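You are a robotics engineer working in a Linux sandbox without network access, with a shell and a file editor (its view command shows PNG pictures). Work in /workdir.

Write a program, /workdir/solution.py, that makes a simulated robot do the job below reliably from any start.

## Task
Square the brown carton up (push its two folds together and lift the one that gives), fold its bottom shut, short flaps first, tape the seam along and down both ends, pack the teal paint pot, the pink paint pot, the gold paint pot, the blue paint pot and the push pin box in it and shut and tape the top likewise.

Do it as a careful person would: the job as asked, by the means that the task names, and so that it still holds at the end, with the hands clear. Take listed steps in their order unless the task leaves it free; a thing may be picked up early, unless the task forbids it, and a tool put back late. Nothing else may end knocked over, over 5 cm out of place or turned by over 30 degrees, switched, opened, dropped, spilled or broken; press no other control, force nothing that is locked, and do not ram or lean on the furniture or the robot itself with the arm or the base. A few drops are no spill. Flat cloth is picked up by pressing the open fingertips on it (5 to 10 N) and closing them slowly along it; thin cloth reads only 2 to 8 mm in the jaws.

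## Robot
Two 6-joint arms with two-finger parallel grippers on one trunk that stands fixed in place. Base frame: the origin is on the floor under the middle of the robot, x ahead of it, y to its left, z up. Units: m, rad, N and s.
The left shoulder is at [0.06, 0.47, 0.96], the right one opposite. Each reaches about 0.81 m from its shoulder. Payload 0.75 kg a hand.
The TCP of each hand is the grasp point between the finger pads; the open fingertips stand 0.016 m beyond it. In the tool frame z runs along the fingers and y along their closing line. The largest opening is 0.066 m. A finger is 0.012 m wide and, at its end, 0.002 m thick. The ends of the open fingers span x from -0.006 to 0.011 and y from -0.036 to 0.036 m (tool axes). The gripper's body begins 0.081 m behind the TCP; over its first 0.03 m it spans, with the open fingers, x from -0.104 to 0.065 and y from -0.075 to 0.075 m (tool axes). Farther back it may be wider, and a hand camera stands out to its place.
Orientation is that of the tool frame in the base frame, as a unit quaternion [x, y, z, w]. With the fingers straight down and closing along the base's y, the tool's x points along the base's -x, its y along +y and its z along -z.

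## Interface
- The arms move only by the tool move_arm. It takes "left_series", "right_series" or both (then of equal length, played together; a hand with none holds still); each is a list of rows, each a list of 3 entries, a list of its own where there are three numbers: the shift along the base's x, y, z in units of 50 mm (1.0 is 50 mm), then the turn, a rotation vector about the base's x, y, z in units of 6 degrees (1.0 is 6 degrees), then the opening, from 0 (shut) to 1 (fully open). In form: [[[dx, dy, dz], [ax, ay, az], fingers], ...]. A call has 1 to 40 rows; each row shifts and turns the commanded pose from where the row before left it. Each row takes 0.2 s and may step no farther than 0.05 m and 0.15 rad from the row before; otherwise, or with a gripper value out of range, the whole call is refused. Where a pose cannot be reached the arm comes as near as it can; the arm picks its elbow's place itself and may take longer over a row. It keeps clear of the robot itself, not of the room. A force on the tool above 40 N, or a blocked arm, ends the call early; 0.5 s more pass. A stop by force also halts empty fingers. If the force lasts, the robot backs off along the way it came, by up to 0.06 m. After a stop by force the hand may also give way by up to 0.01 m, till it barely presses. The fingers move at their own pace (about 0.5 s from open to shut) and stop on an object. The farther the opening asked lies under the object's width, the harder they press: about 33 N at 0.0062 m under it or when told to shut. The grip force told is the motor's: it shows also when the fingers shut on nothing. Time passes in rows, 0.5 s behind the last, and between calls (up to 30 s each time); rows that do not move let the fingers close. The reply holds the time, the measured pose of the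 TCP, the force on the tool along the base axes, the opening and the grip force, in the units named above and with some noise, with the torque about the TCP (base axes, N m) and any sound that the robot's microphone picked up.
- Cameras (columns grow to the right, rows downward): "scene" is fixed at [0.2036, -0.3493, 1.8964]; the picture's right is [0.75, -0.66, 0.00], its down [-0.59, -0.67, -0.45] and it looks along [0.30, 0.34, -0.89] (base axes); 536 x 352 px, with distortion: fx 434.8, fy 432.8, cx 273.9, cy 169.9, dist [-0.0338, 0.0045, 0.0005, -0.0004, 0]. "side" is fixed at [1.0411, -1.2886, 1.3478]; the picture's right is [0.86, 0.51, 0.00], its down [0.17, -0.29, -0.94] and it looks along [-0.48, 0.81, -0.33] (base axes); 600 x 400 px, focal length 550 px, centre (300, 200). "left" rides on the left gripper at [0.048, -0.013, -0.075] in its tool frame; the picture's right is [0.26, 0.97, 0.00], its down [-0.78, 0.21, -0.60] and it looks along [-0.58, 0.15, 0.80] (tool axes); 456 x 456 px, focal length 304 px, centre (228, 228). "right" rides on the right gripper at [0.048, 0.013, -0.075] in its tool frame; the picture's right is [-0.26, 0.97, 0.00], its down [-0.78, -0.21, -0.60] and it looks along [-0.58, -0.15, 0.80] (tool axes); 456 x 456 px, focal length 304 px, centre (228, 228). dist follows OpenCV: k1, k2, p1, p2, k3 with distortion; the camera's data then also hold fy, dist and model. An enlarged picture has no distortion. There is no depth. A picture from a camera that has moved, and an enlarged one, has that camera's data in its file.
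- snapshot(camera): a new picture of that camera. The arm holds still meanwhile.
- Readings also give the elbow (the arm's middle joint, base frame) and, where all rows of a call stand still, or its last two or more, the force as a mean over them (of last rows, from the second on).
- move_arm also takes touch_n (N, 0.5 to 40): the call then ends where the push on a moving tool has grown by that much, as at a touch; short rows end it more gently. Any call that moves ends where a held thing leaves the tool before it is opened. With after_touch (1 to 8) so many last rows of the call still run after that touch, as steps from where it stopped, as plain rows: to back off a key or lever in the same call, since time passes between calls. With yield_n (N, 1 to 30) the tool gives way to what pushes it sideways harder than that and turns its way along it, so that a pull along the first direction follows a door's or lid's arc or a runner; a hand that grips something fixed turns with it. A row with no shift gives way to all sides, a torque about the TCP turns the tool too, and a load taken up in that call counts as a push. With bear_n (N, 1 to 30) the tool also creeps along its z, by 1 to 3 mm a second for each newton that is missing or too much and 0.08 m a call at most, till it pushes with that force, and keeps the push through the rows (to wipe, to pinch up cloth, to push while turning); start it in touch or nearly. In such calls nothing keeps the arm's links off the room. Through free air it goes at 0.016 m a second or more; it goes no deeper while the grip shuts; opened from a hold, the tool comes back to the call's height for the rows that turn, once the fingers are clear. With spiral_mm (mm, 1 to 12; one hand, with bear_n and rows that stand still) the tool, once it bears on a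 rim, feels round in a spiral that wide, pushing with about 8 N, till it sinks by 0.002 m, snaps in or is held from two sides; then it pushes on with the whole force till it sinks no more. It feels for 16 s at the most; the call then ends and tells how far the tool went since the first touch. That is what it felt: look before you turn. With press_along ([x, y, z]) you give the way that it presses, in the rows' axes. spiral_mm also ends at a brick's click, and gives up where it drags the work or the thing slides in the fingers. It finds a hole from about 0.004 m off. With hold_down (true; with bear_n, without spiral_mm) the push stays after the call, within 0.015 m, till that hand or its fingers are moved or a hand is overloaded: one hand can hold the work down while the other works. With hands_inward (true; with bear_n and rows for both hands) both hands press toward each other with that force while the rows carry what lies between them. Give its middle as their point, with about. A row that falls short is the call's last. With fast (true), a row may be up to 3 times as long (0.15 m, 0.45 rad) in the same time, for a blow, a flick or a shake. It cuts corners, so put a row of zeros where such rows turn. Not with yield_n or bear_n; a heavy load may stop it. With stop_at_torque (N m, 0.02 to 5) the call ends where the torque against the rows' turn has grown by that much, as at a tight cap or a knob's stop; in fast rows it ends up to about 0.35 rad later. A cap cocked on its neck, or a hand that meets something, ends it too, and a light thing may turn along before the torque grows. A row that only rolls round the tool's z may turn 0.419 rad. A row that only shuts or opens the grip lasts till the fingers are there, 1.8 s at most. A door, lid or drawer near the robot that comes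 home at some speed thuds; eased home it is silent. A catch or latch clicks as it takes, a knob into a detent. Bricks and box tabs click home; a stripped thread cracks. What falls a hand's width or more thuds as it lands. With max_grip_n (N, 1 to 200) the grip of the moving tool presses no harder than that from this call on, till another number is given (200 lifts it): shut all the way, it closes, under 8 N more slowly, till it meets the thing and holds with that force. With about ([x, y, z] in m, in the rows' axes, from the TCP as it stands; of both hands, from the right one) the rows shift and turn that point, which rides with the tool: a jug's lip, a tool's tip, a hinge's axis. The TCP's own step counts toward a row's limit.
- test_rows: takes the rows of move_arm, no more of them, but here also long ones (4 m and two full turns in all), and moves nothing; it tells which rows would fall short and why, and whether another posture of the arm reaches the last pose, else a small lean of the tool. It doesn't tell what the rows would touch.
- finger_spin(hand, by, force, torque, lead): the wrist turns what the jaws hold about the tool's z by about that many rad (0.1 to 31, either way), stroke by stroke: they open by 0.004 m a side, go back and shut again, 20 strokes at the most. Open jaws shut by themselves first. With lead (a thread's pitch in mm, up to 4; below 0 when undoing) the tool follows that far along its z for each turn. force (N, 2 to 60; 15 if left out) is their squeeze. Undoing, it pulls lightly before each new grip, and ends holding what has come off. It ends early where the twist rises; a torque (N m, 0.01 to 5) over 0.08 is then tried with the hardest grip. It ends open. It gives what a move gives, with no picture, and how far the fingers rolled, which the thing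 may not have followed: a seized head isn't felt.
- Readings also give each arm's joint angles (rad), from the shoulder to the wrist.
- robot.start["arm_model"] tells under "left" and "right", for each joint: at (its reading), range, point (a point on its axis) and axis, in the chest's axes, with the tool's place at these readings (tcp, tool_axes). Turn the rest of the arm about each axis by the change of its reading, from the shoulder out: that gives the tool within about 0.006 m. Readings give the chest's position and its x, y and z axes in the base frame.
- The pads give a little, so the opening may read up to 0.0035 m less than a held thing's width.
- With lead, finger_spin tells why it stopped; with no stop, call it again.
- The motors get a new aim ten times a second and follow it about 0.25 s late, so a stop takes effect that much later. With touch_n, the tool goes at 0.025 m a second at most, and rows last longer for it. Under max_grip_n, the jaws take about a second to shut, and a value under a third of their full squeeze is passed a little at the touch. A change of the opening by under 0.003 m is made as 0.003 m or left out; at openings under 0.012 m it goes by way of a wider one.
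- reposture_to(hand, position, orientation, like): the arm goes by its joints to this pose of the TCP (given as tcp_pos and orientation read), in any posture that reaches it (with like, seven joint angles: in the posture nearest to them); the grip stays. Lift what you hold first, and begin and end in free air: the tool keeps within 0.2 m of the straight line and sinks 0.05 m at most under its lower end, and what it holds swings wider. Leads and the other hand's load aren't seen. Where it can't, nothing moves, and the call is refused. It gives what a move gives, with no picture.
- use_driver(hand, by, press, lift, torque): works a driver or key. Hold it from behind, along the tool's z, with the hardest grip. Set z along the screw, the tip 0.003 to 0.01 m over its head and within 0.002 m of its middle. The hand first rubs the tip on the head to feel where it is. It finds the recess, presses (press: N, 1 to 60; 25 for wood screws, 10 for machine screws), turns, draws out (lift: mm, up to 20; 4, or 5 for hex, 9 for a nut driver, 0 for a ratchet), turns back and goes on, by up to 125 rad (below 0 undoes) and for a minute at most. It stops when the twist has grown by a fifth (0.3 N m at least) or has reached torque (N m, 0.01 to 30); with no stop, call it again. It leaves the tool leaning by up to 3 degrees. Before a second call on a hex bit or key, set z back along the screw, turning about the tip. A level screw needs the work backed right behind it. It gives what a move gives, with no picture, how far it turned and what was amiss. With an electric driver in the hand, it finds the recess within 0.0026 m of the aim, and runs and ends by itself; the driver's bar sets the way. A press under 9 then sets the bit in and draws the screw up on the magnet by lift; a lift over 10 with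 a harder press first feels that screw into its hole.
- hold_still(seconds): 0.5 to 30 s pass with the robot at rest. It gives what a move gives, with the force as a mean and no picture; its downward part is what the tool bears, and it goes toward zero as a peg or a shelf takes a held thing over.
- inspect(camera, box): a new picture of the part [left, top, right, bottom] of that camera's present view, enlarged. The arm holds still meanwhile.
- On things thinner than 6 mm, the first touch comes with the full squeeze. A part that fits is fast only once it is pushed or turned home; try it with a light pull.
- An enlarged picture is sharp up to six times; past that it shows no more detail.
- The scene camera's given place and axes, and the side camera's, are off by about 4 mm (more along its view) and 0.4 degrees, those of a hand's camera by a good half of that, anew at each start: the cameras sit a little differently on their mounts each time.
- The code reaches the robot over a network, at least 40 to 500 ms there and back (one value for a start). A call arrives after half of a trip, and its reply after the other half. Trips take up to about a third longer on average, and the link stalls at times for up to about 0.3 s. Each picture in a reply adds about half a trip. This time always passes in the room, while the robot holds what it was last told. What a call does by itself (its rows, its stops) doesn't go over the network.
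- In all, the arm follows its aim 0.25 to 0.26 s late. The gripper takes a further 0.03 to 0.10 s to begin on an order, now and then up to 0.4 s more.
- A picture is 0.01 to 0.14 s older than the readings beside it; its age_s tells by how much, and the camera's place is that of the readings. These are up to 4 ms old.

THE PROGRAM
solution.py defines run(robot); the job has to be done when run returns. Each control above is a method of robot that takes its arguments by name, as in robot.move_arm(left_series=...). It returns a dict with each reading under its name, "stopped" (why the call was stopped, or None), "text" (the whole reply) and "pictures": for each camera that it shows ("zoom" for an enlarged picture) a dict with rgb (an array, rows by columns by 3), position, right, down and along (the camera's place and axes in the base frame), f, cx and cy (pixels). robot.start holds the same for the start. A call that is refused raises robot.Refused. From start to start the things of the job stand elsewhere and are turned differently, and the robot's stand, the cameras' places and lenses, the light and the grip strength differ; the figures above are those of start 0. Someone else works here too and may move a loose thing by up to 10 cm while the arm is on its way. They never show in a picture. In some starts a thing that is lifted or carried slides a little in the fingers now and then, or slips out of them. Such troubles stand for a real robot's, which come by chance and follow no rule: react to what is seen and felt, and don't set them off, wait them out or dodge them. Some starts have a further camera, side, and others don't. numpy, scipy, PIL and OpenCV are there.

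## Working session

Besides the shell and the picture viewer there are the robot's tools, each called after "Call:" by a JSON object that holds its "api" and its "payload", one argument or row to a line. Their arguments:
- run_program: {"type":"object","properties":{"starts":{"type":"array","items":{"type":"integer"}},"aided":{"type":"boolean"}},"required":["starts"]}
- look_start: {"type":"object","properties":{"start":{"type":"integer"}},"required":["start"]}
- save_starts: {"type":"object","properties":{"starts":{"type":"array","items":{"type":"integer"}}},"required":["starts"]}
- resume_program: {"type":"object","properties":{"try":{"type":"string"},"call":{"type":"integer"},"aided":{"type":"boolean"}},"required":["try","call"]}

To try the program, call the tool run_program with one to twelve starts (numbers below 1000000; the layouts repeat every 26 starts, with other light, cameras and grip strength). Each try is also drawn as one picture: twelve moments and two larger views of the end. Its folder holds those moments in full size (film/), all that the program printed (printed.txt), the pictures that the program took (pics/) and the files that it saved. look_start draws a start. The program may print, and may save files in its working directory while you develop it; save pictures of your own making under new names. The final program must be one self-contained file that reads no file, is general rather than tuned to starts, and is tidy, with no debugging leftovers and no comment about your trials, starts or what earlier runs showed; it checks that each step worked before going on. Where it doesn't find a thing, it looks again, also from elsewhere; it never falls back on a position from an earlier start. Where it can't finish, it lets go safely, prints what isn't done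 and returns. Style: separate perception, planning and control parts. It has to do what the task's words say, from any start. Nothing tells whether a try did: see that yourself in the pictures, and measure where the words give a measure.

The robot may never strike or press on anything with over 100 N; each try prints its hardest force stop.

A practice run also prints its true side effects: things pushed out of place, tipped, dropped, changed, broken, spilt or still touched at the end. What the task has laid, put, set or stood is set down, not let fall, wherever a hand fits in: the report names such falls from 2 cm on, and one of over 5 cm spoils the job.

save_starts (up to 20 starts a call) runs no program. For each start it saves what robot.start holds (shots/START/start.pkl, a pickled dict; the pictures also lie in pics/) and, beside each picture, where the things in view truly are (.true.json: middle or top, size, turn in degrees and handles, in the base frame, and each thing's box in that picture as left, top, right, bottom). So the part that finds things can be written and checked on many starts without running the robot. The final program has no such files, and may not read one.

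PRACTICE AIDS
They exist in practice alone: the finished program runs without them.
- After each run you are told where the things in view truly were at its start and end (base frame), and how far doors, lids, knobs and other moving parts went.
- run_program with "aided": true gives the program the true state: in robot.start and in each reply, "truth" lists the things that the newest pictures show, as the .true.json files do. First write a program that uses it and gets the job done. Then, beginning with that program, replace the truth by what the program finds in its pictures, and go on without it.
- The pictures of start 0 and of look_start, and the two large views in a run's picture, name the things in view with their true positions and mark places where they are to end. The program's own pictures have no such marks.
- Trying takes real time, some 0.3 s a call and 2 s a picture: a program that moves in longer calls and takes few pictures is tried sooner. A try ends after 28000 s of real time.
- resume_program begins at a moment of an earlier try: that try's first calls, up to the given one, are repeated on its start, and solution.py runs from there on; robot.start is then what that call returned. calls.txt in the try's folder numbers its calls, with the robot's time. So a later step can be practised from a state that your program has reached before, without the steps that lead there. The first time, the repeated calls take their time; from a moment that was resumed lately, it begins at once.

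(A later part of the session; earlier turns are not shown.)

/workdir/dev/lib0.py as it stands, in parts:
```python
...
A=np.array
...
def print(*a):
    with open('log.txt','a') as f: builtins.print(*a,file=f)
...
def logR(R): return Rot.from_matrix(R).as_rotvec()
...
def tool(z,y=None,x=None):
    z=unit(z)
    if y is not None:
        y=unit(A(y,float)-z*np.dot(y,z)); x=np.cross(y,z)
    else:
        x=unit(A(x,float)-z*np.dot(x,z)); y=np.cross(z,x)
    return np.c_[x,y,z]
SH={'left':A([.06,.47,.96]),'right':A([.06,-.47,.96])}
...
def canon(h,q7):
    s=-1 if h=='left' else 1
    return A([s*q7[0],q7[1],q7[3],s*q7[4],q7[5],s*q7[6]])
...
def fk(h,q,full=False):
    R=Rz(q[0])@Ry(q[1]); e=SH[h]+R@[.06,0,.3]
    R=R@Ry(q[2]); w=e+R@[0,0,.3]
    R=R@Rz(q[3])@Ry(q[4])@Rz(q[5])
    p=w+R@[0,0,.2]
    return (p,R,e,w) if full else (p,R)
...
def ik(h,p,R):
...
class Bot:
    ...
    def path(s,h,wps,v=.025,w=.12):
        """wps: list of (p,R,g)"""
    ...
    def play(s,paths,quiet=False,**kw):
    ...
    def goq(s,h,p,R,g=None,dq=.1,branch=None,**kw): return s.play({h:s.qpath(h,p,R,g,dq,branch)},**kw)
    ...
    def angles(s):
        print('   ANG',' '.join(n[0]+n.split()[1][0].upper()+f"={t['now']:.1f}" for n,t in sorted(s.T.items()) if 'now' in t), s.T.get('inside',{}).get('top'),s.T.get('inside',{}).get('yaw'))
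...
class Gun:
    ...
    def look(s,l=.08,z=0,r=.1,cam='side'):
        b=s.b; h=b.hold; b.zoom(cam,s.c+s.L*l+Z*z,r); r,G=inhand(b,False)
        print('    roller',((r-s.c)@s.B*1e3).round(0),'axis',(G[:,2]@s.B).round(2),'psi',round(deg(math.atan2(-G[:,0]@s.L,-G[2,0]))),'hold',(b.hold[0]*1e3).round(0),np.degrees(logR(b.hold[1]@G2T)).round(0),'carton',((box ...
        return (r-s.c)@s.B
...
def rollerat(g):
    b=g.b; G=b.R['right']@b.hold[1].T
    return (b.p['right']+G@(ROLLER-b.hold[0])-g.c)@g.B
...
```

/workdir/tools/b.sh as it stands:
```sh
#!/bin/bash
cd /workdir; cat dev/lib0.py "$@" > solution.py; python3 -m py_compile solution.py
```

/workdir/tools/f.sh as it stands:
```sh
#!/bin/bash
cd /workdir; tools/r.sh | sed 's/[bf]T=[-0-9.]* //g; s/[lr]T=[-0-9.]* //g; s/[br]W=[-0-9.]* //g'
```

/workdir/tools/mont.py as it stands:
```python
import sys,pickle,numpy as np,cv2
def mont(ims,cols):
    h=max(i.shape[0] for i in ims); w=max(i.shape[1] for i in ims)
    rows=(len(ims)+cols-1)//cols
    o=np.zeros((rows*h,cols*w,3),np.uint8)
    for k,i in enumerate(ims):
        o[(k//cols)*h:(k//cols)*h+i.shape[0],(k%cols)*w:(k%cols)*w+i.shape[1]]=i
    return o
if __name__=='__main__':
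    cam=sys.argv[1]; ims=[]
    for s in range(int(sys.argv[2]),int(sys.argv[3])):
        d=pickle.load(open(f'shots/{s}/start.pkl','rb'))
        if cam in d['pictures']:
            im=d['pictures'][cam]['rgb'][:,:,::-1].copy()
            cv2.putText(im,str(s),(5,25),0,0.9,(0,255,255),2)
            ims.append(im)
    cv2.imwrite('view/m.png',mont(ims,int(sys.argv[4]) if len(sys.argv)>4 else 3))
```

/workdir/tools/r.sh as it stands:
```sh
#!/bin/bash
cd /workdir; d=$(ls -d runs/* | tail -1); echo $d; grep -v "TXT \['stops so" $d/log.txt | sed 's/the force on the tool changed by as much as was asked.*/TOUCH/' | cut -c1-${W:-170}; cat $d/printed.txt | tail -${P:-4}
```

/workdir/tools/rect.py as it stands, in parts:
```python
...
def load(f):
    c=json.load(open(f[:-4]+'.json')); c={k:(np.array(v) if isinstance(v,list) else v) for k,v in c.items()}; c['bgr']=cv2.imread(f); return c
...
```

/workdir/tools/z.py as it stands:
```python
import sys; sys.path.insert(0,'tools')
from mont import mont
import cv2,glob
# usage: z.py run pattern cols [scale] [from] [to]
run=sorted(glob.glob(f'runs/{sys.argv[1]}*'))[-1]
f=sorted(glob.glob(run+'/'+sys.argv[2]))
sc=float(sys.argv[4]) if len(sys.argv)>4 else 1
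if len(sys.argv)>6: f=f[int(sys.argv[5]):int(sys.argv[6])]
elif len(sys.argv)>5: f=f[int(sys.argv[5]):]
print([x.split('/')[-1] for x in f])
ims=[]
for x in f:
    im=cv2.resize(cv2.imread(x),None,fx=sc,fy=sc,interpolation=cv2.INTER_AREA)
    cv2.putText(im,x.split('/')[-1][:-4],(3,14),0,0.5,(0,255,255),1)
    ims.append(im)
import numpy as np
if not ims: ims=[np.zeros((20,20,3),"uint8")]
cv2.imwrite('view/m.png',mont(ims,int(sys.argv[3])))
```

Call:
{"api": "resume_program", "payload": {
  "try": "058_start20",
  "call": 193,
  "aided": true
}}

```text
start 20: the program crashed; ended at 432 s after 4 calls; force stops 0; side effects: kit carton back bottom is still touched; kit carton front bottom is still touched; kit gun is still touched; picture: runs/059_start20/film.png
truly, at the start (base frame, m): brown carton middle [0.43, 0.025, 0.742], turned -90.0 degrees; teal paint pot middle [0.59, 0.215, 0.76], turned -79.0 degrees; brown carton inside top [0.388, 0.025, 0.818], turned -90.0 degrees; pink paint pot middle [0.57, 0.3, 0.76], turned -76.0 degrees; gold paint pot middle [0.605, -0.285, 0.76], turned -99.0 degrees; blue paint pot middle [0.62, -0.37, 0.76], turned -103.0 degrees; push pin box middle [0.45, 0.28, 0.757], turned -87.0 degrees; brown carton back bottom flap middle [0.344, -0.125, 0.751], turned to 0.0 degrees (shut 90.0, open 0.0); brown carton back wall middle [0.43, -0.125, 0.751], turned to 178.0 degrees (shut 90.0, open 0.0); brown carton front bottom flap middle [0.344, 0.025, 0.742], turned to 0.0 degrees (shut 90.0, open 0.0); brown carton left bottom flap middle [0.348, 0.055, 0.748], turned to 0.0 degrees (shut 90.0, open 0.0); brown carton back top flap middle [0.516, -0.125, 0.751], turned to 0.0 degrees (shut 90.0, open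 0.0); brown carton left wall middle [0.43, 0.055, 0.748], turned to 2.0 degrees (shut 90.0, open 0.0); brown carton front top flap middle [0.516, 0.025, 0.742], turned to 0.0 degrees (shut 90.0, open 0.0); brown carton left top flap middle [0.512, 0.055, 0.748], turned to 0.0 degrees (shut 90.0, open 0.0); red tape gun middle [0.442, -0.421, 0.769], turned 10.0 degrees
truly, at the end (base frame, m): teal paint pot middle [0.59, 0.215, 0.76], turned -79.0 degrees; brown carton inside top [0.438, -0.034, 0.906], turned -33.0 degrees; pink paint pot middle [0.57, 0.3, 0.76], turned -76.0 degrees; gold paint pot middle [0.605, -0.285, 0.76], turned -99.0 degrees; blue paint pot middle [0.62, -0.37, 0.76], turned -103.0 degrees; push pin box middle [0.447, 0.281, 0.757], turned -88.0 degrees; brown carton left bottom flap middle [0.383, 0.001, 0.908], turned to 90.0 degrees (shut 90.0, open 0.0); brown carton back bottom flap middle [0.465, -0.005, 0.911], turned to 90.3 degrees (shut 90.0, open 0.0); brown carton left wall middle [0.352, 0.023, 0.864], turned to 87.5 degrees (shut 90.0, open 0.0); brown carton front bottom flap middle [0.417, -0.066, 0.912], turned to 90.3 degrees (shut 90.0, open 0.0); red tape gun middle [0.595, -0.141, 1.005], turned -179.0 degrees; brown carton back wall middle [0.486, 0.027, 0.863], turned to 92.5 degrees (shut 90.0, open 0.0); brown carton right bottom flap middle [0.499, -0.072, 0.908], turned to 90.0 degrees (shut 90.0, open 0.0); brown carton left top flap middle [0.351, 0.023, 0.781], turned to -0.5 degrees (shut 90.0, open 0.0); brown carton back top flap middle [0.483, 0.022, 0.777], turned to 7.7 degrees (shut 90.0, open 0.0); brown carton right wall middle [0.53, -0.094, 0.864], turned to 87.5 degrees (shut 90.0, open 0.0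)
truly, parts that move: brown carton back bottom flap turns from 90 (shut) to 0 (open) degrees: 0 at the start, 0 to 90.3 on the way, 90.3 at the end; brown carton back wall turns from 90 (shut) to 0 (open) degrees: 178 at the start, 92.5 to 178 on the way, 92.5 at the end; brown carton front bottom flap turns from 90 (shut) to 0 (open) degrees: 0 at the start, 0 to 90.3 on the way, 90.3 at the end; brown carton left bottom flap turns from 90 (shut) to 0 (open) degrees: 0 at the start, 0 to 90 on the way, 90 at the end; brown carton back top flap turns from 90 (shut) to 0 (open) degrees: 0 at the start, 0 to 7.7 on the way, 7.7 at the end; brown carton left wall turns from 90 (shut) to 0 (open) degrees: 2 at the start, 2 to 87.5 on the way, 87.5 at the end; brown carton front top flap turns from 90 (shut) to 0 (open) degrees: 0 at the start, 0 to 0 on the way, 0 at the end; brown carton left top flap turns from 90 (shut) to 0 (open) degrees: 0 at the start, -0.6 to 0 on the way, -0.5 at the end
Traceback (most recent call last):
  File "solution.py", line 315, in run
    o=rel(g,[0,0,.02],bear_n=8,press_along=(-g.L).tolist()); rep(g,'up')
  File "solution.py", line 308, in rel
    out=b.play({'right':rows},quiet=True,**kw); return out
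  File "solution.py", line 102, in play
    if not ik(h,P,Q): raise RuntimeError(f'unreachable {h} row {i}/{len(x)} {P} z={Q[:,2]}')
                      ^^^^^^^^^^^^^^^^^^^^^^^^^^^^^^^^^^^^^^^^^^^^^^^^^^^^^^^^^^^^^^^^^^^^^^
RuntimeError: unreachable right row 2/3 [ 0.6185 -0.125   1.1144] z=[ 0.329   0.6706 -0.6649]
```

```bash
cd /workdir && W=260 P=10 tools/f.sh; python3 tools/z.py 059 'pics/*zoom.png' 4 0.6
```

```text
runs/059_start20
   inhand [-61.  -13.1 -16.3] [  4.2 -40.6  -6. ] roller [ 545.6 -109.6  865.4] axis [-0.535 -0.844  0.048] gx [-0.16  0.04 -0.99]
  #194 start r [131.  -5. -49.] F [-4. -5. -3.] w 19.4 q [31. 63.]
clock: 429.9
left_tcp_pos: [0.3889, 0.0031, 0.9313]
left_orientation: [0.428, 0.867, -0.108, 0.232]
left_wrist_force: [-3.5, -0.3, 20.6]
left_mean force: [-3.72, -0.39, 20.23]
left_wrist_torque: [0.05, 0.08, -0.03]
left_width: 0.065
left_grip_force: 0.1
left_joint angles: [0.97, 0.468, 0.0, 1.429, -0.054, 0.73, 0.084]
left_elbow: [0.1659, 0.3148, 1.2011]
right_tcp_pos: [0.6093, -0.1233, 1.0412]
right_orientation: [-0.35, 0.852, 0.249, 0.299]
right_wrist_force: [21.6, 6.6, -1.3]
right_mean force: [14.87, 5.34, -1.06]
right_wrist_torque: [-0.09, -0.22, 0.1]
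right_width: 0.0196
right_grip_force: 32.3
right_joint angles: [0.429, 0.661, 0.0, 0.843, 0.536, 1.026, -0.487]
right_elbow: [0.2699, -0.374, 1.1599]
right joints allow a turn about the tool's z of: [3.491, -2.443]
chest position: [-0.0003, 0.0001, 0.96]
chest axes: [[1.0, 0.0, 0.0003], [0.0, 1.0, 0.0], [-0.0003, 0.0, 1.0]]
stops so far: 1, the hardest at 42 N
  #195 wall r [124. -10. -66.] F [15. 17. -1.] w 19.6 q [31. 59.]
    roller [124. -11. -66.] axis [ 0.02 -1.    0.06] psi 9 hold [-61. -12. -17.] [  6. -40.  -7.] carton [0. 0.] -33.0
clock: 431.9
left_tcp_pos: [0.3889, 0.0031, 0.9314]
left_orientation: [0.428, 0.867, -0.108, 0.232]
left_wrist_force: [-4.3, 0.2, 20.4]
left_wrist_torque: [0.03, 0.04, -0.04]
left_width: 0.0652
left_grip_force: 0.0
left_joint angles: [0.97, 0.468, 0.0, 1.429, -0.054, 0.73, 0.084]
left_elbow: [0.1659, 0.3148, 1.2011]
right_tcp_pos: [0.602, -0.1202, 1.0643]
right_orientation: [-0.35, 0.855, 0.242, 0.296]
right_wrist_force: [3.3, -3.0, -8.8]
right_wrist_torque: [-0.19, -0.57, 0.12]
right_width: 0.0196
right_grip_force: 33.1
right_joint angles: [0.443, 0.649, 0.0, 0.777, 0.49, 1.093, -0.424]
right_elbow: [0.267, -0.3722, 1.1632]
right joints allow a turn about the tool's z of: [3.316, -2.618]
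chest position: [-0.0003, 0.0001, 0.96]
chest axes: [[1.0, 0.0, 0.0002], [0.0, 1.0, 0.0001], [-0.0002, -0.0001, 1.0]]
stops so far: 1, the hardest at 42 N
  #197 up r [118. -14. -43.] F [ 4. -1. -9.] w 19.6 q [28. 63.]
  File "solution.py", line 315, in run
    o=rel(g,[0,0,.02],bear_n=8,press_along=(-g.L).tolist()); rep(g,'up')
  File "solution.py", line 308, in rel
    out=b.play({'right':rows},quiet=True,**kw); return out
  File "solution.py", line 102, in play
    if not ik(h,P,Q): raise RuntimeError(f'unreachable {h} row {i}/{len(x)} {P} z={Q[:,2]}')
                      ^^^^^^^^^^^^^^^^^^^^^^^^^^^^^^^^^^^^^^^^^^^^^^^^^^^^^^^^^^^^^^^^^^^^^^
RuntimeError: unreachable right row 2/3 [ 0.6185 -0.125   1.1144] z=[ 0.329   0.6706 -0.6649]
['258_zoom.png']
```

```bash
cd /workdir && cat tools/stiff.py; ls runs/*/calls.pkl | wc -l; python3 - <<'EOF'
import pickle
st=pickle.load(open('shots/20/start.pkl','rb'))
print(st.keys())
print(st['arm_model']['right'])
EOF
```

```text
import sys,pickle,glob
exec(open('dev/lib0.py').read().replace("def print(*a)","def lprint(*a)"))
def jac(h,q):
    p,R=fk(h,q); J=np.zeros((6,6))
    for i in range(6):
        d=np.zeros(6); d[i]=1e-6; P,Q=fk(h,q+d); J[:3,i]=(P-p)/1e-6; J[3:,i]=logR(Q@R.T)/1e-6
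    return J
D=[]
for r in sorted(glob.glob('runs/*/calls.pkl')):
    bad=False
    for cmd,rep,kw in pickle.load(open(r,'rb')):
        if rep['stopped']: continue
        for h in SH:
            if '009' in r: continue
            p=A(rep[h+'_tcp_pos']); R=Rot.from_quat(rep[h+'_orientation']).as_matrix(); q=canon(h,rep[h+'_joint angles'])
            s=ik(h,*cmd[h])
            if not s: continue
            qc=min(s,key=lambda x:np.abs(x-q).sum())
            tau=jac(h,q).T@np.r_[rep[h+'_wrist_force'],rep[h+'_wrist_torque']]
            D.append(np.r_[q-qc,tau,int(r[5:8])])
D=A(D)
import collections
print(len(D))
ims=[]
for j in range(6):
    x=D[:,j]; y=D[:,6+j]; k=np.median((y/np.where(x==0,1e-9,x))[np.abs(x)>.015]) if (np.abs(x)>.015).any() else 0
    print(j,k,np.abs(x).max(),np.abs(y).max())
    im=np.full((300,400,3),255,np.uint8); sx=np.abs(x).max()*1.05; sy=np.abs(y).max()*1.05
    cv2.line(im,(0,150),(400,150),(200,200,200)); cv2.line(im,(200,0),(200,300),(200,200,200))
    for a,c in zip(x,y): cv2.circle(im,(int(200+200*a/sx),int(150-150*c/sy)),2,(0,0,0),-1)
    cv2.putText(im,f'j{j} x{sx:.3f} y{sy:.2f}',(5,15),0,.5,(0,0,255)); ims.append(im)
cv2.imwrite('view/m.png',np.vstack([np.hstack(ims[:3]),np.hstack(ims[3:])]))
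50
dict_keys(['stopped', 'text', 'clock', 'left_tcp_pos', 'left_orientation', 'left_wrist_force', 'left_wrist_torque', 'left_width', 'left_grip_force', 'left_joint angles', 'left_elbow', 'right_tcp_pos', 'right_orientation', 'right_wrist_force', 'right_wrist_torque', 'right_width', 'right_grip_force', 'right_joint angles', 'right_elbow', 'chest position', 'chest axes', 'pictures', 'arm_model'])
{'at': [0.91543, 0.33423, 0.0, 1.30847, 0.00087, 1.5228, 0.91054], 'range': [[-3.05433, 3.05433], [-1.81514, 1.22173], [0.0, 0.0], [0.03491, 3.10669], [-3.05433, 3.05433], [-1.8326, 2.19911], [-3.05433, 3.05433]], 'point': [[0.06, -0.47, -0.048], [0.06, -0.47, 0.0], [0.06, -0.47, 0.0], [0.1543, -0.3474, 0.2639], [0.2759, -0.1892, 0.2495], [0.3367, -0.1102, 0.2423], [0.335, -0.1121, 0.1376]], 'axis': [[0.0, 0.0, 1.0], [-0.7928, 0.6095, 0.0], [0.0, 0.0, 0.0], [-0.7928, 0.6095, 0.0], [0.6079, 0.7907, -0.0719], [-0.7927, 0.6096, 0.0009], [-0.0153, -0.0184, -0.9997]], 'slides': [False, False, False, False, False, False, False], 'tcp': [0.3337, -0.1138, 0.0426], 'tool_axes': [[-0.9999, -0.0038, 0.0146], [-0.0041, 0.9998, -0.0184], [-0.0145, -0.0184, -0.9997]]}
```

```bash
cd /workdir && cat > tools/stiff.py <<'EOF'
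import sys,pickle,glob
exec(open('dev/lib0.py').read().replace("def print(*a)","def lprint(*a)"))
def jac(h,q):
    p,R=fk(h,q); J=np.zeros((6,6))
    for i in range(6):
        d=np.zeros(6); d[i]=1e-6; P,Q=fk(h,q+d); J[:3,i]=(P-p)/1e-6; J[3:,i]=logR(Q@R.T)/1e-6
    return J
D=[]; seen=set()
for r in sorted(glob.glob('runs/*/calls.pkl')):
    if '009' in r or '059' in r: continue
    for x in pickle.load(open(r,'rb')):
        cmd,rep,kw=x[:3]
        if rep['stopped'] or 'left_tcp_pos' not in rep: continue
        for h in SH:
            key=(h,tuple(rep[h+'_tcp_pos']))
            if key in seen: continue
            seen.add(key)
            q=canon(h,rep[h+'_joint angles'])
            s=ik(h,*cmd[h])
            if not s: continue
            qc=min(s,key=lambda x:np.abs(x-q).sum())
            if np.abs(q-qc).max()>.25: continue
            tau=jac(h,q).T@np.r_[rep[h+'_wrist_force'],rep[h+'_wrist_torque']]
            D.append(np.r_[q-qc,tau,int(r[5:8])])
D=A(D)
print(len(D))
ims=[]
for j in range(6):
    x=D[:,j]; y=D[:,6+j]; m=np.abs(x)>.01; k=np.median(y[m]/x[m]) if m.any() else 0
    print(j,k,np.abs(x).max(),np.abs(y).max())
    im=np.full((300,400,3),255,np.uint8); sx=np.percentile(np.abs(x),99)*1.2; sy=np.percentile(np.abs(y),99)*1.2
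    cv2.line(im,(0,150),(400,150),(200,200,200)); cv2.line(im,(200,0),(200,300),(200,200,200))
    for a,c in zip(x,y): cv2.circle(im,(int(200+200*a/sx),int(150-150*c/sy)),1,(0,0,0),-1)
    cv2.putText(im,f'j{j} x{sx:.3f} y{sy:.2f}',(5,15),0,.5,(0,0,255)); ims.append(im)
cv2.imwrite('view/m.png',np.vstack([np.hstack(ims[:3]),np.hstack(ims[3:])]))
EOF
python3 tools/stiff.py
```

```text
913
0 52.71550177450974 0.12975106274751003 10.45004664460117
1 38.18254269251605 0.19089783290723428 15.76248674754814
2 25.619292567531858 0.2050167560923346 10.298763147212648
3 3.427756927628063 0.2050293450578463 3.1160105029649503
4 -6.015302916955087 0.1239196003414782 4.148192123363355
5 0.10657511007657053 0.16590967930053013 1.369801934247316
```

View /workdir/view/m.png

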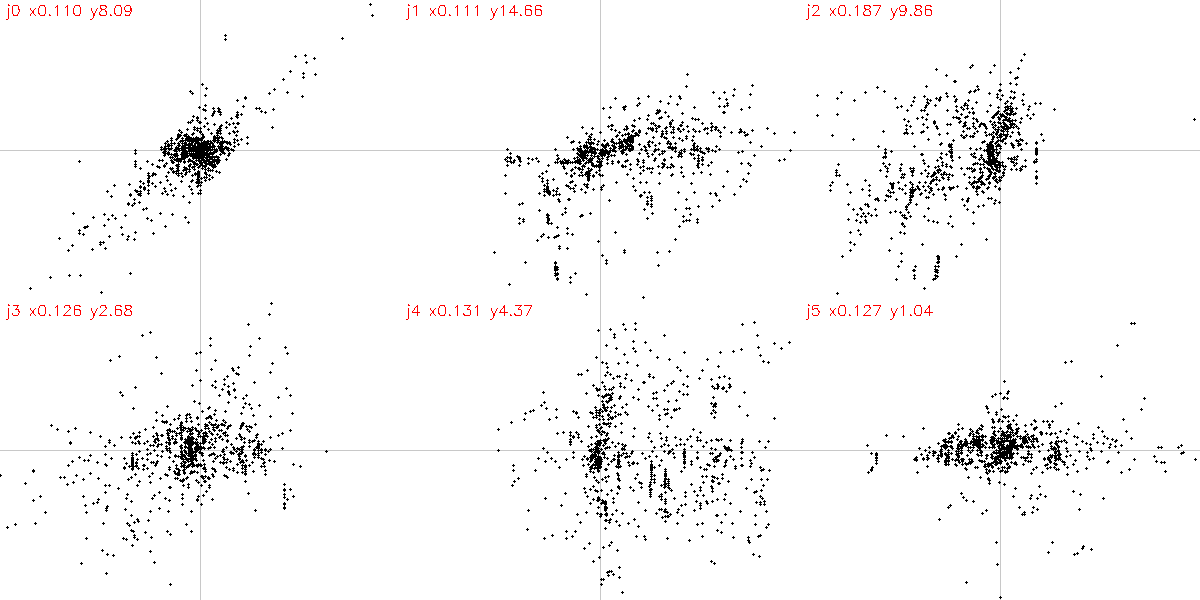

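```bash
cd /workdir && cat > dev/e33.py <<'EOF'
def run(robot):
    b=Bot(robot); h='right'; D=[]
    p=A([.42,-.3,1.05]); R=tool(-Z+ex*.3,y=ey)
    b.goq(h,p,R,1,branch=1)
    q0=[q for q in ik(h,p,R) if q[4]>0][0]
    print('q0',q0)
    def to(q,rest=0):
        P,Q=fk(h,q); b.play({h:b.path(h,[(P,Q,1)],.03,.1)+[(P,Q,1)]*rest},quiet=True)
        r=b.last; pf,Rf=fk(h,b.q[h])
        print(((q-q0)*1e3).round(0),'err',((b.q[h]-q)*1e3).round(0),'fk-read',((pf-b.p[h])*1e3).round(1),np.degrees(logR(Rf@b.R[h].T)).round(1),'F',b.F[h],r[h+'_wrist_torque'])
    for a in (.1,.2,.19,.18,.17,.16,.15,.14,.12,.1,.05,0,.01,.02,.03,.04,.05,.06,.08,.1):
        to(q0+a*A([1,-1,1,1,1,1]))
    to(q0+.1*A([1,-1,1,1,1,1]),10); to(q0+.1*A([1,-1,1,1,1,1]),20)
    to(q0); to(q0,10); to(q0,20)
EOF
tools/b.sh dev/e33.py
```

```text
(no output)
```

Call:
{"api": "run_program", "payload": {
  "starts": [20],
  "aided": true
}}

```text
start 20: the program ran to its end; ended at 42 s after 26 calls; force stops 0; side effects: none; picture: runs/060_start20/film.png
truly, at the start (base frame, m): brown carton middle [0.43, 0.025, 0.742], turned -90.0 degrees; teal paint pot middle [0.59, 0.215, 0.76], turned -79.0 degrees; brown carton inside top [0.388, 0.025, 0.818], turned -90.0 degrees; pink paint pot middle [0.57, 0.3, 0.76], turned -76.0 degrees; gold paint pot middle [0.605, -0.285, 0.76], turned -99.0 degrees; blue paint pot middle [0.62, -0.37, 0.76], turned -103.0 degrees; push pin box middle [0.45, 0.28, 0.757], turned -87.0 degrees; brown carton back bottom flap middle [0.344, -0.125, 0.751], turned to 0.0 degrees (shut 90.0, open 0.0); brown carton back wall middle [0.43, -0.125, 0.751], turned to 178.0 degrees (shut 90.0, open 0.0); brown carton front bottom flap middle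 [0.344, 0.025, 0.742], turned to 0.0 degrees (shut 90.0, open 0.0); brown carton left bottom flap middle [0.348, 0.055, 0.748], turned to 0.0 degrees (shut 90.0, open 0.0); brown carton back top flap middle [0.516, -0.125, 0.751], turned to 0.0 degrees (shut 90.0, open 0.0); brown carton left wall middle [0.43, 0.055, 0.748], turned to 2.0 degrees (shut 90.0, open 0.0); brown carton front top flap middle [0.516, 0.025, 0.742], turned to 0.0 degrees (shut 90.0, open 0.0); brown carton left top flap middle [0.512, 0.055, 0.748], turned to 0.0 degrees (shut 90.0, open 0.0); red tape gun middle [0.442, -0.421, 0.769], turned 10.0 degrees
truly, at the end (base frame, m): brown carton middle [0.43, 0.025, 0.742], turned -90.0 degrees; teal paint pot middle [0.59, 0.215, 0.76], turned -79.0 degrees; brown carton inside top [0.388, 0.025, 0.818], turned -90.0 degrees; pink paint pot middle [0.57, 0.3, 0.76], turned -76.0 degrees; gold paint pot middle [0.605, -0.285, 0.76], turned -99.0 degrees; blue paint pot middle [0.62, -0.37, 0.76], turned -103.0 degrees; push pin box middle [0.45, 0.28, 0.757], turned -87.0 degrees; red tape gun middle [0.442, -0.421, 0.769], turned 10.0 degrees; brown carton left bottom flap middle [0.348, 0.055, 0.748], turned to 0.0 degrees (shut 90.0, open 0.0); brown carton back wall middle [0.43, -0.125, 0.751], turned to 178.0 degrees (shut 90.0, open 0.0); brown carton right top flap middle [0.512, -0.155, 0.744], turned to -0.0 degrees (shut 90.0, open 0.0); brown carton back bottom flap middle [0.344, -0.125, 0.751], turned to 0.0 degrees (shut 90.0, open 0.0); brown carton front bottom flap middle [0.344, 0.025, 0.742], turned to 0.0 degrees (shut 90.0, open 0.0); brown carton left wall middle [0.43, 0.055, 0.748], turned to 2.0 degrees (shut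 90.0, open 0.0); brown carton back top flap middle [0.516, -0.125, 0.751], turned to 0.0 degrees (shut 90.0, open 0.0); brown carton left top flap middle [0.512, 0.055, 0.748], turned to 0.0 degrees (shut 90.0, open 0.0)
truly, parts that move: brown carton back bottom flap turns from 90 (shut) to 0 (open) degrees: 0 at the start, 0 to 0 on the way, 0 at the end; brown carton back wall turns from 90 (shut) to 0 (open) degrees: 178 at the start, 178 to 178 on the way, 178 at the end; brown carton front bottom flap turns from 90 (shut) to 0 (open) degrees: 0 at the start, 0 to 0 on the way, 0 at the end; brown carton left bottom flap turns from 90 (shut) to 0 (open) degrees: 0 at the start, 0 to 0 on the way, 0 at the end; brown carton back top flap turns from 90 (shut) to 0 (open) degrees: 0 at the start, 0 to 0 on the way, 0 at the end; brown carton left wall turns from 90 (shut) to 0 (open) degrees: 2 at the start, 2 to 2 on the way, 2 at the end; brown carton front top flap turns from 90 (shut) to 0 (open) degrees: 0 at the start, 0 to 0 on the way, 0 at the end; brown carton left top flap turns from 90 (shut) to 0 (open) degrees: 0 at the start, 0 to 0 on the way, 0 at the end
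```

```bash
cd /workdir && W=260 P=10 tools/f.sh
```

```text
runs/060_start20
   q [ 0.92  0.33  1.31 -0.    1.52  0.91] -> [ 0.51 -0.04  1.68 -0.15  1.25  0.54]
#1 r p 422 -297 1050 e 2 3 0 | 1 1 -0 F 7 5 3 w 65.9
q0 [ 0.512  -0.0407  1.6804 -0.1489  1.2495  0.5411]
[ 100. -100.  100.  100.  100.  100.] err [-12.  10. -17.   9.   4. -18.] fk-read [ 0.7  0.1 -0.3] [-0.1 -0.   0. ] F [6.6 3.2 2.6] [-0.02, -0.1, 0.12]
[ 200. -200.  200.  200.  200.  200.] err [ -3.   9. -19.  -0.   6.  -4.] fk-read [-0.2  0.6 -0.6] [-0.   0.1  0.1] F [5.5 3.4 2.3] [-0.05, -0.06, 0.07]
[ 190. -190.  190.  190.  190.  190.] err [ 3. -1. -9. 10. 14.  2.] fk-read [ 0.   0.5 -0.6] [ 0.   0.2 -0. ] F [-5.3 -1.9 -2.7] [-0.03, 0.09, -0.06]
[ 180. -180.  180.  180.  180.  180.] err [-1. -6. -3. 11. 12. -4.] fk-read [-0.2  0.2  0. ] [0.1 0.1 0.1] F [-4.9 -3.3 -3.5] [0.01, 0.15, -0.12]
[ 170. -170.  170.  170.  170.  170.] err [-3. -5. -2. 14.  9. -6.] fk-read [ 0.2  0.5 -0.4] [0.  0.1 0.1] F [-4.8 -3.3 -2.7] [0.0, 0.08, -0.05]
[ 160. -160.  160.  160.  160.  160.] err [ -9.  -7.  -2.  15.  11. -12.] fk-read [ 0.5  0.  -0.2] [-0.1  0.1 -0. ] F [-4.7 -2.8 -4.2] [0.01, 0.13, -0.08]
[ 150. -150.  150.  150.  150.  150.] err [ -2. -10.   3.  15.   8.  -7.] fk-read [0.1 0.3 0. ] [-0.   0.   0.1] F [-5.3 -3.1 -3.1] [-0.02, 0.11, -0.08]
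[ 140. -140.  140.  140.  140.  140.] err [ 1. -7.  2. 11.  6. -4.] fk-read [ 0.2  0.5 -0.2] [ 0.   0.1 -0. ] F [-4.1 -1.1 -3.4] [-0.01, 0.09, -0.07]
[ 120. -120.  120.  120.  120.  120.] err [  3. -10.   6.  12.   5.  -1.] fk-read [ 0.3  0.3 -0.1] [-0.   0.1 -0. ] F [-4.7 -2.7 -3.5] [-0.01, 0.09, -0.1]
[ 100. -100.  100.  100.  100.  100.] err [  2. -11.   7.  14.   4.  -4.] fk-read [ 0.2  0.1 -0.1] [0.1 0.  0.1] F [-6.2 -3.  -2.5] [0.02, 0.14, -0.07]
[ 50. -50.  50.  50.  50.  50.] err [-3. -8.  7. 15.  7. -8.] fk-read [ 0.3  0.1 -0.5] [0.  0.1 0.1] F [-5.6 -3.9 -3.2] [-0.01, 0.16, -0.04]
[0. 0. 0. 0. 0. 0.] err [ 1. -6.  6. 16.  5. -7.] fk-read [ 0.3  0.1 -0.1] [0.  0.1 0. ] F [-6.  -2.8 -3.5] [0.02, 0.1, -0.12]
[ 10. -10.  10.  10.  10.  10.] err [ -9.   4.  -4.   8.  -2. -19.] fk-read [ 0.3  0.2 -0.3] [-0.   0.1  0.1] F [ 1.1 -1.1  0. ] [0.0, -0.07, 0.1]
[ 20. -20.  20.  20.  20.  20.] err [-12.  12. -11.  14.   1. -22.] fk-read [ 0.5  0.3 -0.2] [0.  0.  0.1] F [5.  2.8 0.1] [-0.03, -0.09, 0.07]
[ 30. -30.  30.  30.  30.  30.] err [-11.   8.  -8.  11.  -4. -18.] fk-read [ 0.4  0.4 -0.1] [-0. -0. -0.] F [6.1 3.  2.1] [-0.01, -0.05, 0.14]
[ 40. -40.  40.  40.  40.  40.] err [-13.   9. -10.  11.  -2. -17.] fk-read [0.3 0.  0.2] [0. 0. 0.] F [6.4 2.5 1.9] [0.02, -0.04, 0.08]
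[ 50. -50.  50.  50.  50.  50.] err [ -9.  12. -14.   6.   6. -13.] fk-read [ 0.1 -0.3 -0.3] [-0.1  0.1  0. ] F [6.8 3.7 1.7] [-0.03, -0.1, 0.06]
[ 60. -60.  60.  60.  60.  60.] err [-10.  10. -10.   9.  -3. -15.] fk-read [ 0.1  0.5 -0.4] [-0.   0.1  0.1] F [7.3 3.4 1.3] [0.02, -0.11, 0.09]
[ 80. -80.  80.  80.  80.  80.] err [-11.   9. -13.   8.  -2. -15.] fk-read [0.5 0.5 0.1] [0.1 0.  0. ] F [5.9 3.5 1.3] [-0.01, -0.1, 0.07]
[ 100. -100.  100.  100.  100.  100.] err [ -8.  12. -14.   9.  -3. -13.] fk-read [ 0.5  0.5 -0.2] [0.  0.  0.1] F [6.1 3.  2.3] [-0.05, -0.11, 0.09]
[ 100. -100.  100.  100.  100.  100.] err [ -6.  10. -12.   9.  -3. -11.] fk-read [0.4 0.6 0.2] [ 0.  -0.1  0.1] F [5.7 2.4 1.9] [-0.02, -0.08, 0.09]
[ 100. -100.  100.  100.  100.  100.] err [ -6.  10. -10.   9.  -1. -11.] fk-read [ 0.2  0.5 -0.5] [-0.1 -0.   0.1] F [5.1 2.7 1.1] [-0.06, -0.05, 0.1]
[0. 0. 0. 0. 0. 0.] err [ 3. -4.  2. 15. 10. -2.] fk-read [ 0.4 -0.  -0.3] [ 0.   0.1 -0. ] F [-6.1 -2.2 -3.4] [0.02, 0.1, -0.13]
[0. 0. 0. 0. 0. 0.] err [ 3. -3. -1. 13. 10. -3.] fk-read [ 0.3  0.  -0.2] [-0.  0.  0.] F [-5.9 -1.4 -2.1] [0.04, 0.11, -0.1]
[0. 0. 0. 0. 0. 0.] err [ 3. -1. -4. 13. 10. -3.] fk-read [ 0.   0.3 -0.3] [0.  0.1 0. ] F [-4.1 -1.6 -1. ] [0.05, 0.08, -0.07]
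```

```bash
cd /workdir && cat > dev/e34.py <<'EOF'
def rep(g,tag):
    b=g.b; r=rollerat(g)
    print(f'  #{b.n} {tag} r',(r*1e3).round(0),'cmd',(g.u*1e3).round(0),'F',(b.F['right']@g.B).round(0),'w',round(b.w['right']*1e3,1),'q',np.degrees(b.q['right'][3:5]).round(0)); return r
def mv(g,tag,psi,l=None,z=None,dl=0,dz=0,v=.008):
    if l is not None: g.u[0]=l
    if z is not None: g.u[2]=z
    g.u+=[dl,0,dz]
    g.to((g.u[0],g.u[2],psi,g.u[1]),v=v,quiet=True); r=rep(g,tag); g.u[1]-=.7*(r[1]-g.w0); return r
def run(robot):
    b=Bot(robot,('058',193,20))
    g=Gun(b); g.w0=.003; p,R=b.cmd['right']; G=R@b.hold[1].T; g.u=(p+G@(ROLLER-b.hold[0])-g.c)@g.B; rep(g,'start')
    mv(g,'wall',0,l=.121-.02,dz=.008); r=mv(g,'wall',0,l=.121-.03); g.look(.1)
    while r[0]>.113 and r[2]<.02:
        r=mv(g,'up',-2,dz=.012 if r[2]<-.015 else .006)
    g.look(.1)
    r=mv(g,'over',-2,dl=-.008); r=mv(g,'down',-2,z=.012-.005,dl=-.005); r=mv(g,'down',-2,z=.012-.012,dl=-.005)
    g.look(.1)
    while r[0]>.05: r=mv(g,'top',-4,dl=-.012)
    g.look(.1); g.look(.05,cam='scene'); b.angles()
EOF
tools/b.sh dev/e34.py
```

```text
(no output)
```

Call:
{"api": "resume_program", "payload": {
  "try": "058_start20",
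  "call": 193,
  "aided": true
}}

```text
start 20: the program crashed; ended at 454 s after 24 calls; force stops 0; side effects: kit carton back bottom is still touched; kit carton front bottom is still touched; kit gun is still touched; picture: runs/061_start20/film.png
truly, at the start (base frame, m): brown carton middle [0.43, 0.025, 0.742], turned -90.0 degrees; teal paint pot middle [0.59, 0.215, 0.76], turned -79.0 degrees; brown carton inside top [0.388, 0.025, 0.818], turned -90.0 degrees; pink paint pot middle [0.57, 0.3, 0.76], turned -76.0 degrees; gold paint pot middle [0.605, -0.285, 0.76], turned -99.0 degrees; blue paint pot middle [0.62, -0.37, 0.76], turned -103.0 degrees; push pin box middle [0.45, 0.28, 0.757], turned -87.0 degrees; brown carton back bottom flap middle [0.344, -0.125, 0.751], turned to 0.0 degrees (shut 90.0, open 0.0); brown carton back wall middle [0.43, -0.125, 0.751], turned to 178.0 degrees (shut 90.0, open 0.0); brown carton front bottom flap middle [0.344, 0.025, 0.742], turned to 0.0 degrees (shut 90.0, open 0.0); brown carton left bottom flap middle [0.348, 0.055, 0.748], turned to 0.0 degrees (shut 90.0, open 0.0); brown carton back top flap middle [0.516, -0.125, 0.751], turned to 0.0 degrees (shut 90.0, open 0.0); brown carton left wall middle [0.43, 0.055, 0.748], turned to 2.0 degrees (shut 90.0, open 0.0); brown carton front top flap middle [0.516, 0.025, 0.742], turned to 0.0 degrees (shut 90.0, open 0.0); brown carton left top flap middle [0.512, 0.055, 0.748], turned to 0.0 degrees (shut 90.0, open 0.0); red tape gun middle [0.442, -0.421, 0.769], turned 10.0 degrees
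truly, at the end (base frame, m): brown carton middle [0.387, -0.097, 0.864], turned -35.0 degrees; teal paint pot middle [0.59, 0.215, 0.76], turned -79.0 degrees; brown carton inside top [0.43, -0.034, 0.906], turned -35.0 degrees; pink paint pot middle [0.57, 0.3, 0.76], turned -76.0 degrees; gold paint pot middle [0.605, -0.285, 0.76], turned -99.0 degrees; blue paint pot middle [0.62, -0.37, 0.76], turned -103.0 degrees; push pin box middle [0.447, 0.281, 0.757], turned -88.0 degrees; brown carton left bottom flap middle [0.376, 0.002, 0.908], turned to 89.7 degrees (shut 90.0, open 0.0); brown carton back bottom flap middle [0.458, -0.006, 0.913], turned to 88.9 degrees (shut 90.0, open 0.0); brown carton front bottom flap middle [0.408, -0.066, 0.913], turned to 88.9 degrees (shut 90.0, open 0.0); brown carton left wall middle [0.345, 0.025, 0.864], turned to 87.4 degrees (shut 90.0, open 0.0); red tape gun middle [0.535, -0.098, 1.05], turned -50.0 degrees; brown carton back wall middle [0.479, 0.025, 0.864], turned to 92.6 degrees (shut 90.0, open 0.0); brown carton right bottom flap middle [0.49, -0.074, 0.908], turned to 89.7 degrees (shut 90.0, open 0.0); brown carton left top flap middle [0.345, 0.025, 0.781], turned to -0.5 degrees (shut 90.0, open 0.0); brown carton back top flap middle [0.478, 0.023, 0.778], turned to 3.4 degrees (shut 90.0, open 0.0)
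truly, parts that move: brown carton back bottom flap turns from 90 (shut) to 0 (open) degrees: 0 at the start, 0 to 90.3 on the way, 88.9 at the end; brown carton back wall turns from 90 (shut) to 0 (open) degrees: 178 at the start, 92.5 to 178 on the way, 92.6 at the end; brown carton front bottom flap turns from 90 (shut) to 0 (open) degrees: 0 at the start, 0 to 90.3 on the way, 88.9 at the end; brown carton left bottom flap turns from 90 (shut) to 0 (open) degrees: 0 at the start, 0 to 90 on the way, 89.7 at the end; brown carton back top flap turns from 90 (shut) to 0 (open) degrees: 0 at the start, 0 to 8 on the way, 3.4 at the end; brown carton left wall turns from 90 (shut) to 0 (open) degrees: 2 at the start, 2 to 87.5 on the way, 87.4 at the end; brown carton front top flap turns from 90 (shut) to 0 (open) degrees: 0 at the start, 0 to 0 on the way, 0 at the end; brown carton left top flap turns from 90 (shut) to 0 (open) degrees: 0 at the start, -0.6 to 0 on the way, -0.5 at the end
Traceback (most recent call last):
  File "solution.py", line 315, in run
    while r[0]>.05: r=mv(g,'top',-4,dl=-.012)
                      ~~^^^^^^^^^^^^^^^^^^^^^
  File "solution.py", line 305, in mv
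    g.to((g.u[0],g.u[2],psi,g.u[1]),v=v,quiet=True); r=rep(g,tag); g.u[1]-=.7*(r[1]-g.w0); return r
    ~~~~^^^^^^^^^^^^^^^^^^^^^^^^^^^^^^^^^^^^^^^^^^^
  File "solution.py", line 243, in to
    s.b.go('right',*[s.pose(*p) for p in pts],v=v,w=w,**kw)
    ~~~~~~^^^^^^^^^^^^^^^^^^^^^^^^^^^^^^^^^^^^^^^^^^^^^^^^^
  File "solution.py", line 147, in go
    return s.play({h:s.path(h,wps,v,w)},**kw)
           ~~~~~~^^^^^^^^^^^^^^^^^^^^^^^^^^^^
  File "solution.py", line 119, in play
    if r['stopped'] and 'touch_n' not in kw: raise RuntimeError('stopped')
                                             ^^^^^^^^^^^^^^^^^^^^^^^^^^^^^
RuntimeError: stopped
```

```bash
cd /workdir && W=260 P=10 tools/f.sh; python3 tools/z.py 061 'pics/*zoom.png' 3 0.7
```

```text
runs/061_start20
   inhand [-61.  -13.1 -16.3] [  4.2 -40.6  -6. ] roller [ 545.6 -109.6  865.4] axis [-0.535 -0.844  0.048] gx [-0.16  0.04 -0.99]
  #194 start r [131.  -5. -49.] cmd [134.  -0. -44.] F [-4. -5. -3.] w 19.4 q [31. 63.]
  #195 wall r [123. -11. -56.] cmd [101.  -0. -36.] F [12. 13. -2.] w 19.6 q [22. 48.]
  #196 wall r [117.  -7. -53.] cmd [ 91.  10. -36.] F [ 1. -7. -9.] w 19.8 q [20. 47.]
    roller [124.  -7. -51.] axis [-0.01 -1.    0.04] psi -4 hold [-58. -11. -17.] [  5. -41.  -9.] carton [0. 0.] -33.0
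  #198 up r [116.   2. -33.] cmd [ 91.  17. -24.] F [ -1. -12.  -8.] w 19.6 q [16. 49.]
  #199 up r [117.   4. -21.] cmd [ 91.  17. -12.] F [ -2. -14. -11.] w 19.6 q [16. 52.]
  #200 up r [116.   3. -10.] cmd [91. 17.  0.] F [ -3. -14. -10.] w 19.6 q [15. 54.]
  #201 up r [113.   7.   1.] cmd [91. 17.  6.] F [ -2. -12.  -7.] w 19.6 q [15. 56.]
    roller [119.   8.   3.] axis [-0.02 -1.    0.02] psi -5 hold [-57. -12. -17.] [  5. -41.  -8.] carton [0. 0.] -33.0
   TXT ['heard: rip']
  #203 over r [116.   6.  -4.] cmd [83. 14.  6.] F [12. 12.  3.] w 19.6 q [14. 54.]
  #204 down r [115.  -0. -14.] cmd [78. 11.  7.] F [13. 16.  1.] w 19.8 q [14. 54.]
  #205 down r [115.  -0. -21.] cmd [73. 13.  0.] F [12. 15.  1.] w 19.8 q [13. 52.]
    roller [124.   1. -18.] axis [-0.03 -1.    0.04] psi -7 hold [-57. -12. -17.] [  5. -41.  -9.] carton [0. 0.] -33.0
  #207 top r [114.  -1. -21.] cmd [61. 16.  0.] F [15. 14. -1.] w 19.8 q [ 9. 50.]
  #208 top r [112.  -1. -21.] cmd [49. 18.  0.] F [16. 15.  0.] w 19.9 q [ 7. 49.]
  #209 top r [107.   1. -21.] cmd [37. 21.  0.] F [16. 13. -1.] w 21.1 q [ 6. 49.]
  #210 top r [ 98.   3. -21.] cmd [25. 22.  0.] F [15. 15.  0.] w 22.6 q [ 4. 48.]
  #211 top r [ 91.   3. -21.] cmd [13. 22.  0.] F [17. 15. -1.] w 23.8 q [ 2. 48.]
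  #212 top r [ 88.   3. -21.] cmd [ 1. 22.  0.] F [18. 15. -2.] w 24.5 q [ 1. 48.]
  #213 top r [ 79.   4. -19.] cmd [-11.  23.   0.] F [19. 16. -1.] w 26.4 q [-1. 47.]
  #214 top r [ 77.   3. -19.] cmd [-23.  22.   0.] F [19. 16. -0.] w 27.0 q [-3. 47.]
  #215 top r [ 73.   1. -19.] cmd [-35.  22.   0.] F [21. 15. -1.] w 27.7 q [-5. 47.]
  #216 top r [ 67.   1. -19.] cmd [-47.  23.   0.] F [19.  4. -6.] w 29.3 q [-7. 47.]
   STOPPED stopped in row 1 (right hand): the arm was blocked; the commanded pose is now the measured one
  File "solution.py", line 243, in to
    s.b.go('right',*[s.pose(*p) for p in pts],v=v,w=w,**kw)
    ~~~~~~^^^^^^^^^^^^^^^^^^^^^^^^^^^^^^^^^^^^^^^^^^^^^^^^^
  File "solution.py", line 147, in go
    return s.play({h:s.path(h,wps,v,w)},**kw)
           ~~~~~~^^^^^^^^^^^^^^^^^^^^^^^^^^^^
  File "solution.py", line 119, in play
    if r['stopped'] and 'touch_n' not in kw: raise RuntimeError('stopped')
                                             ^^^^^^^^^^^^^^^^^^^^^^^^^^^^^
RuntimeError: stopped
['260_zoom.png', '265_zoom.png', '269_zoom.png']
```

View /workdir/view/m.png

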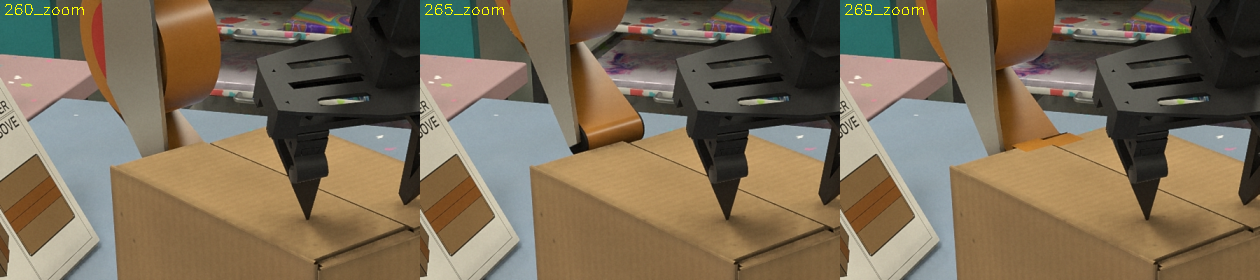

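```bash
cd /workdir && for r in $(grep -l "heard" runs/*/log.txt); do echo == $r; grep -B3 -A2 "heard" $r | cut -c1-190 | head -40; done 2>/dev/null | head -150
```

```text
== runs/051_start20/log.txt
#210 r p 607 -87 1103 e 7 3 -17 | -3 2 1 F 5 3 -1 w 19.6
    roller [90. -3. 25.] axis [ 0.02 -1.    0.05] psi 26 hold [-60. -15.  -5.] [ -1. -10.  -1.]
#212 r p 607 -87 1082 e 6 1 4 | 0 3 -0 F 8 3 8 w 19.9
   TXT ['heard: rip']
    roller [79.  4. 11.] axis [-0.01 -1.    0.03] psi 30 hold [-61. -15.  -5.] [-3. -9.  1.]
#215 r p 571 -77 1076 e 13 -4 -2 | 0 4 -1 F 10 4 6 w 20.7
   TXT ['heard: rip, rip']
    roller [31.  2. 12.] axis [-0.02 -1.    0.04] psi 34 hold [-63. -14.  -7.] [-2. -9.  4.]
#217 r p 570 -72 1101 e 12 1 -39 | -3 4 0 F -1 0 -9 w 19.8
--
#220 r p 538 -61 1128 e 13 2 -28 | -3 3 -0 F 12 6 -3 w 19.6
    roller [86. -2. 18.] axis [ 0.08 -1.    0.04] psi 3 hold [-58.  -9.  -7.] [  3. -11.  -1.]
#222 r p 536 -62 1122 e 10 -1 9 | 0 1 -1 F 7 4 10 w 19.6
   TXT ['heard: snap, rip']
    roller [86.  3. 12.] axis [ 0.02 -1.    0.01] psi 2 hold [-57.  -8.  -8.] [ 0. -9. -0.]
#225 r p 497 -52 1122 e 14 -5 9 | 0 1 -1 F 8 3 9 w 19.6
   TXT ['heard: rip']
    roller [45. -0. 12.] axis [ 0.05 -1.    0.  ] psi 2 hold [-57.  -8.  -9.] [  3. -10.  -0.]
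#227 r p 496 -47 1147 e 12 0 -29 | -3 3 -0 F -2 -2 -8 w 19.6
    roller [44. -6. 38.] axis [ 0.03 -1.    0.07] psi 3 hold [-56.  -9.  -7.] [  1. -10.  -1.]
#229 r p 450 -186 1160 e 13 4 -16 | -2 3 0 F 8 3 -2 w 19.6
   TXT ['heard: snap']
#230 l p 350 -4 1064 e 10 -12 22 | -2 0 0 F -2 4 -4 w 65.9
== runs/054_start20/log.txt
#212 r p 585 -73 1065 e 17 -7 -35 | -3 2 -1 F 16 5 -5 w 19.6
    roller [125.  -2. -41.] axis [ 0.03 -1.    0.07] psi 6 hold [-57.  -9.  -7.] [  0. -10.  -2.] carton [0. 0.] -18.0
#214 r p 575 -74 1067 e 26 -16 -32 | -4 2 -2 F 18 4 -4 w 19.6
   TXT ['heard: rip']
    roller [123.  -6. -41.] axis [ 0.07 -1.    0.06] psi 3 hold [-56.  -7.  -7.] [  4. -10.  -4.] carton [0. 0.] -18.0
#216 r p 574 -73 1084 e 25 -15 -41 | -4 2 -2 F 6 -1 -9 w 19.8
   TXT ['heard: rip']
    roller [124.   2. -26.] axis [-0.08 -0.99  0.06] psi 3 hold [-57.  -9.  -7.] [ -5. -11.  -4.] carton [0. 0.] -18.0
#218 r p 602 -70 1104 e 5 3 -21 | -2 2 0 F -15 -5 -7 w 19.8
== runs/058_start20/log.txt
  #200 s -5 r [121.   1.  -6.] bt 5 F [ -3. -11. -10.] w 19.6 q [27. 69.]
  #201 s 5 r [121.   1.  -7.] bt 12 F [ 5.  3. -2.] w 19.6 q [26. 69.]
  #202 s 12 r [120.   0. -20.] bt 24 F [15. 18.  1.] w 19.6 q [25. 65.]
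   TXT ['heard: rip']
  #203 s 20 r [116.  -1. -26.] bt 29 F [14. 16.  1.] w 19.8 q [24. 60.]
    roller [123.  -9. -29.] axis [ 0.05 -1.    0.06] psi 3 hold [-60. -12. -17.] [  7. -41. -10.] carton [0. 0.] -33.0
--
  #214 s 120 r [ 24.  -3. -25.] bt 32 F [ 9. 13. -0.] w 19.6 q [ 2. 48.]
  #215 s 140 r [  6.  -2. -24.] bt 35 F [ 8.  7. -2.] w 19.8 q [-15.  47.]
    roller [ 14.  -6. -19.] axis [ 0.02 -1.    0.09] psi -18 hold [-53. -11. -17.] [  7. -42. -10.] carton [-61. 131.] -61.0
   TXT ['heard: snap']
  #217 s 160 r [-15.  -1. -11.] bt 35 F [  8. -10.  -5.] w 20.7 q [-30.  50.]
  #218 s 180 r [-85.   8. -12.] bt 15 F [ 3. -9. -6.] w 18.8 q [-40.  53.]
== runs/061_start20/log.txt
  #200 up r [116.   3. -10.] cmd [91. 17.  0.] F [ -3. -14. -10.] w 19.6 q [15. 54.]
  #201 up r [113.   7.   1.] cmd [91. 17.  6.] F [ -2. -12.  -7.] w 19.6 q [15. 56.]
    roller [119.   8.   3.] axis [-0.02 -1.    0.02] psi -5 hold [-57. -12. -17.] [  5. -41.  -8.] carton [0. 0.] -33.0
   TXT ['heard: rip']
  #203 over r [116.   6.  -4.] cmd [83. 14.  6.] F [12. 12.  3.] w 19.6 q [14. 54.]
  #204 down r [115.  -0. -14.] cmd [78. 11.  7.] F [13. 16.  1.] w 19.8 q [14. 54.]
```

```bash
cd /workdir && python3 - <<'EOF'
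s=open('dev/e34.py').read()
i=s.index("    mv(g,'wall',0,l=.121-.02")
s=s[:i]+'''    mv(g,'wall',0,l=.121-.03,dz=.012); r=mv(g,'wall',0,l=.121-.045); g.look(.1)
    l0=r[0]
    while r[0]>l0-.018 and r[2]<.025:
        r=mv(g,'up',-2,dz=.012 if r[2]<-.015 else .005)
    g.look(.1); g.look(.05,cam='scene')
    r=mv(g,'down',-2,z=.012-.012); r=mv(g,'down',-2,z=.012-.022)
    g.look(.1)
    for i in range(8):
        if r[0]>.05: r=mv(g,'top',-4,dl=-.012)
    g.look(.1); g.look(.05,cam='scene'); b.angles()
'''
open('dev/e34.py','w').write(s)
EOF
tools/b.sh dev/e34.py
```

```text
(no output)
```

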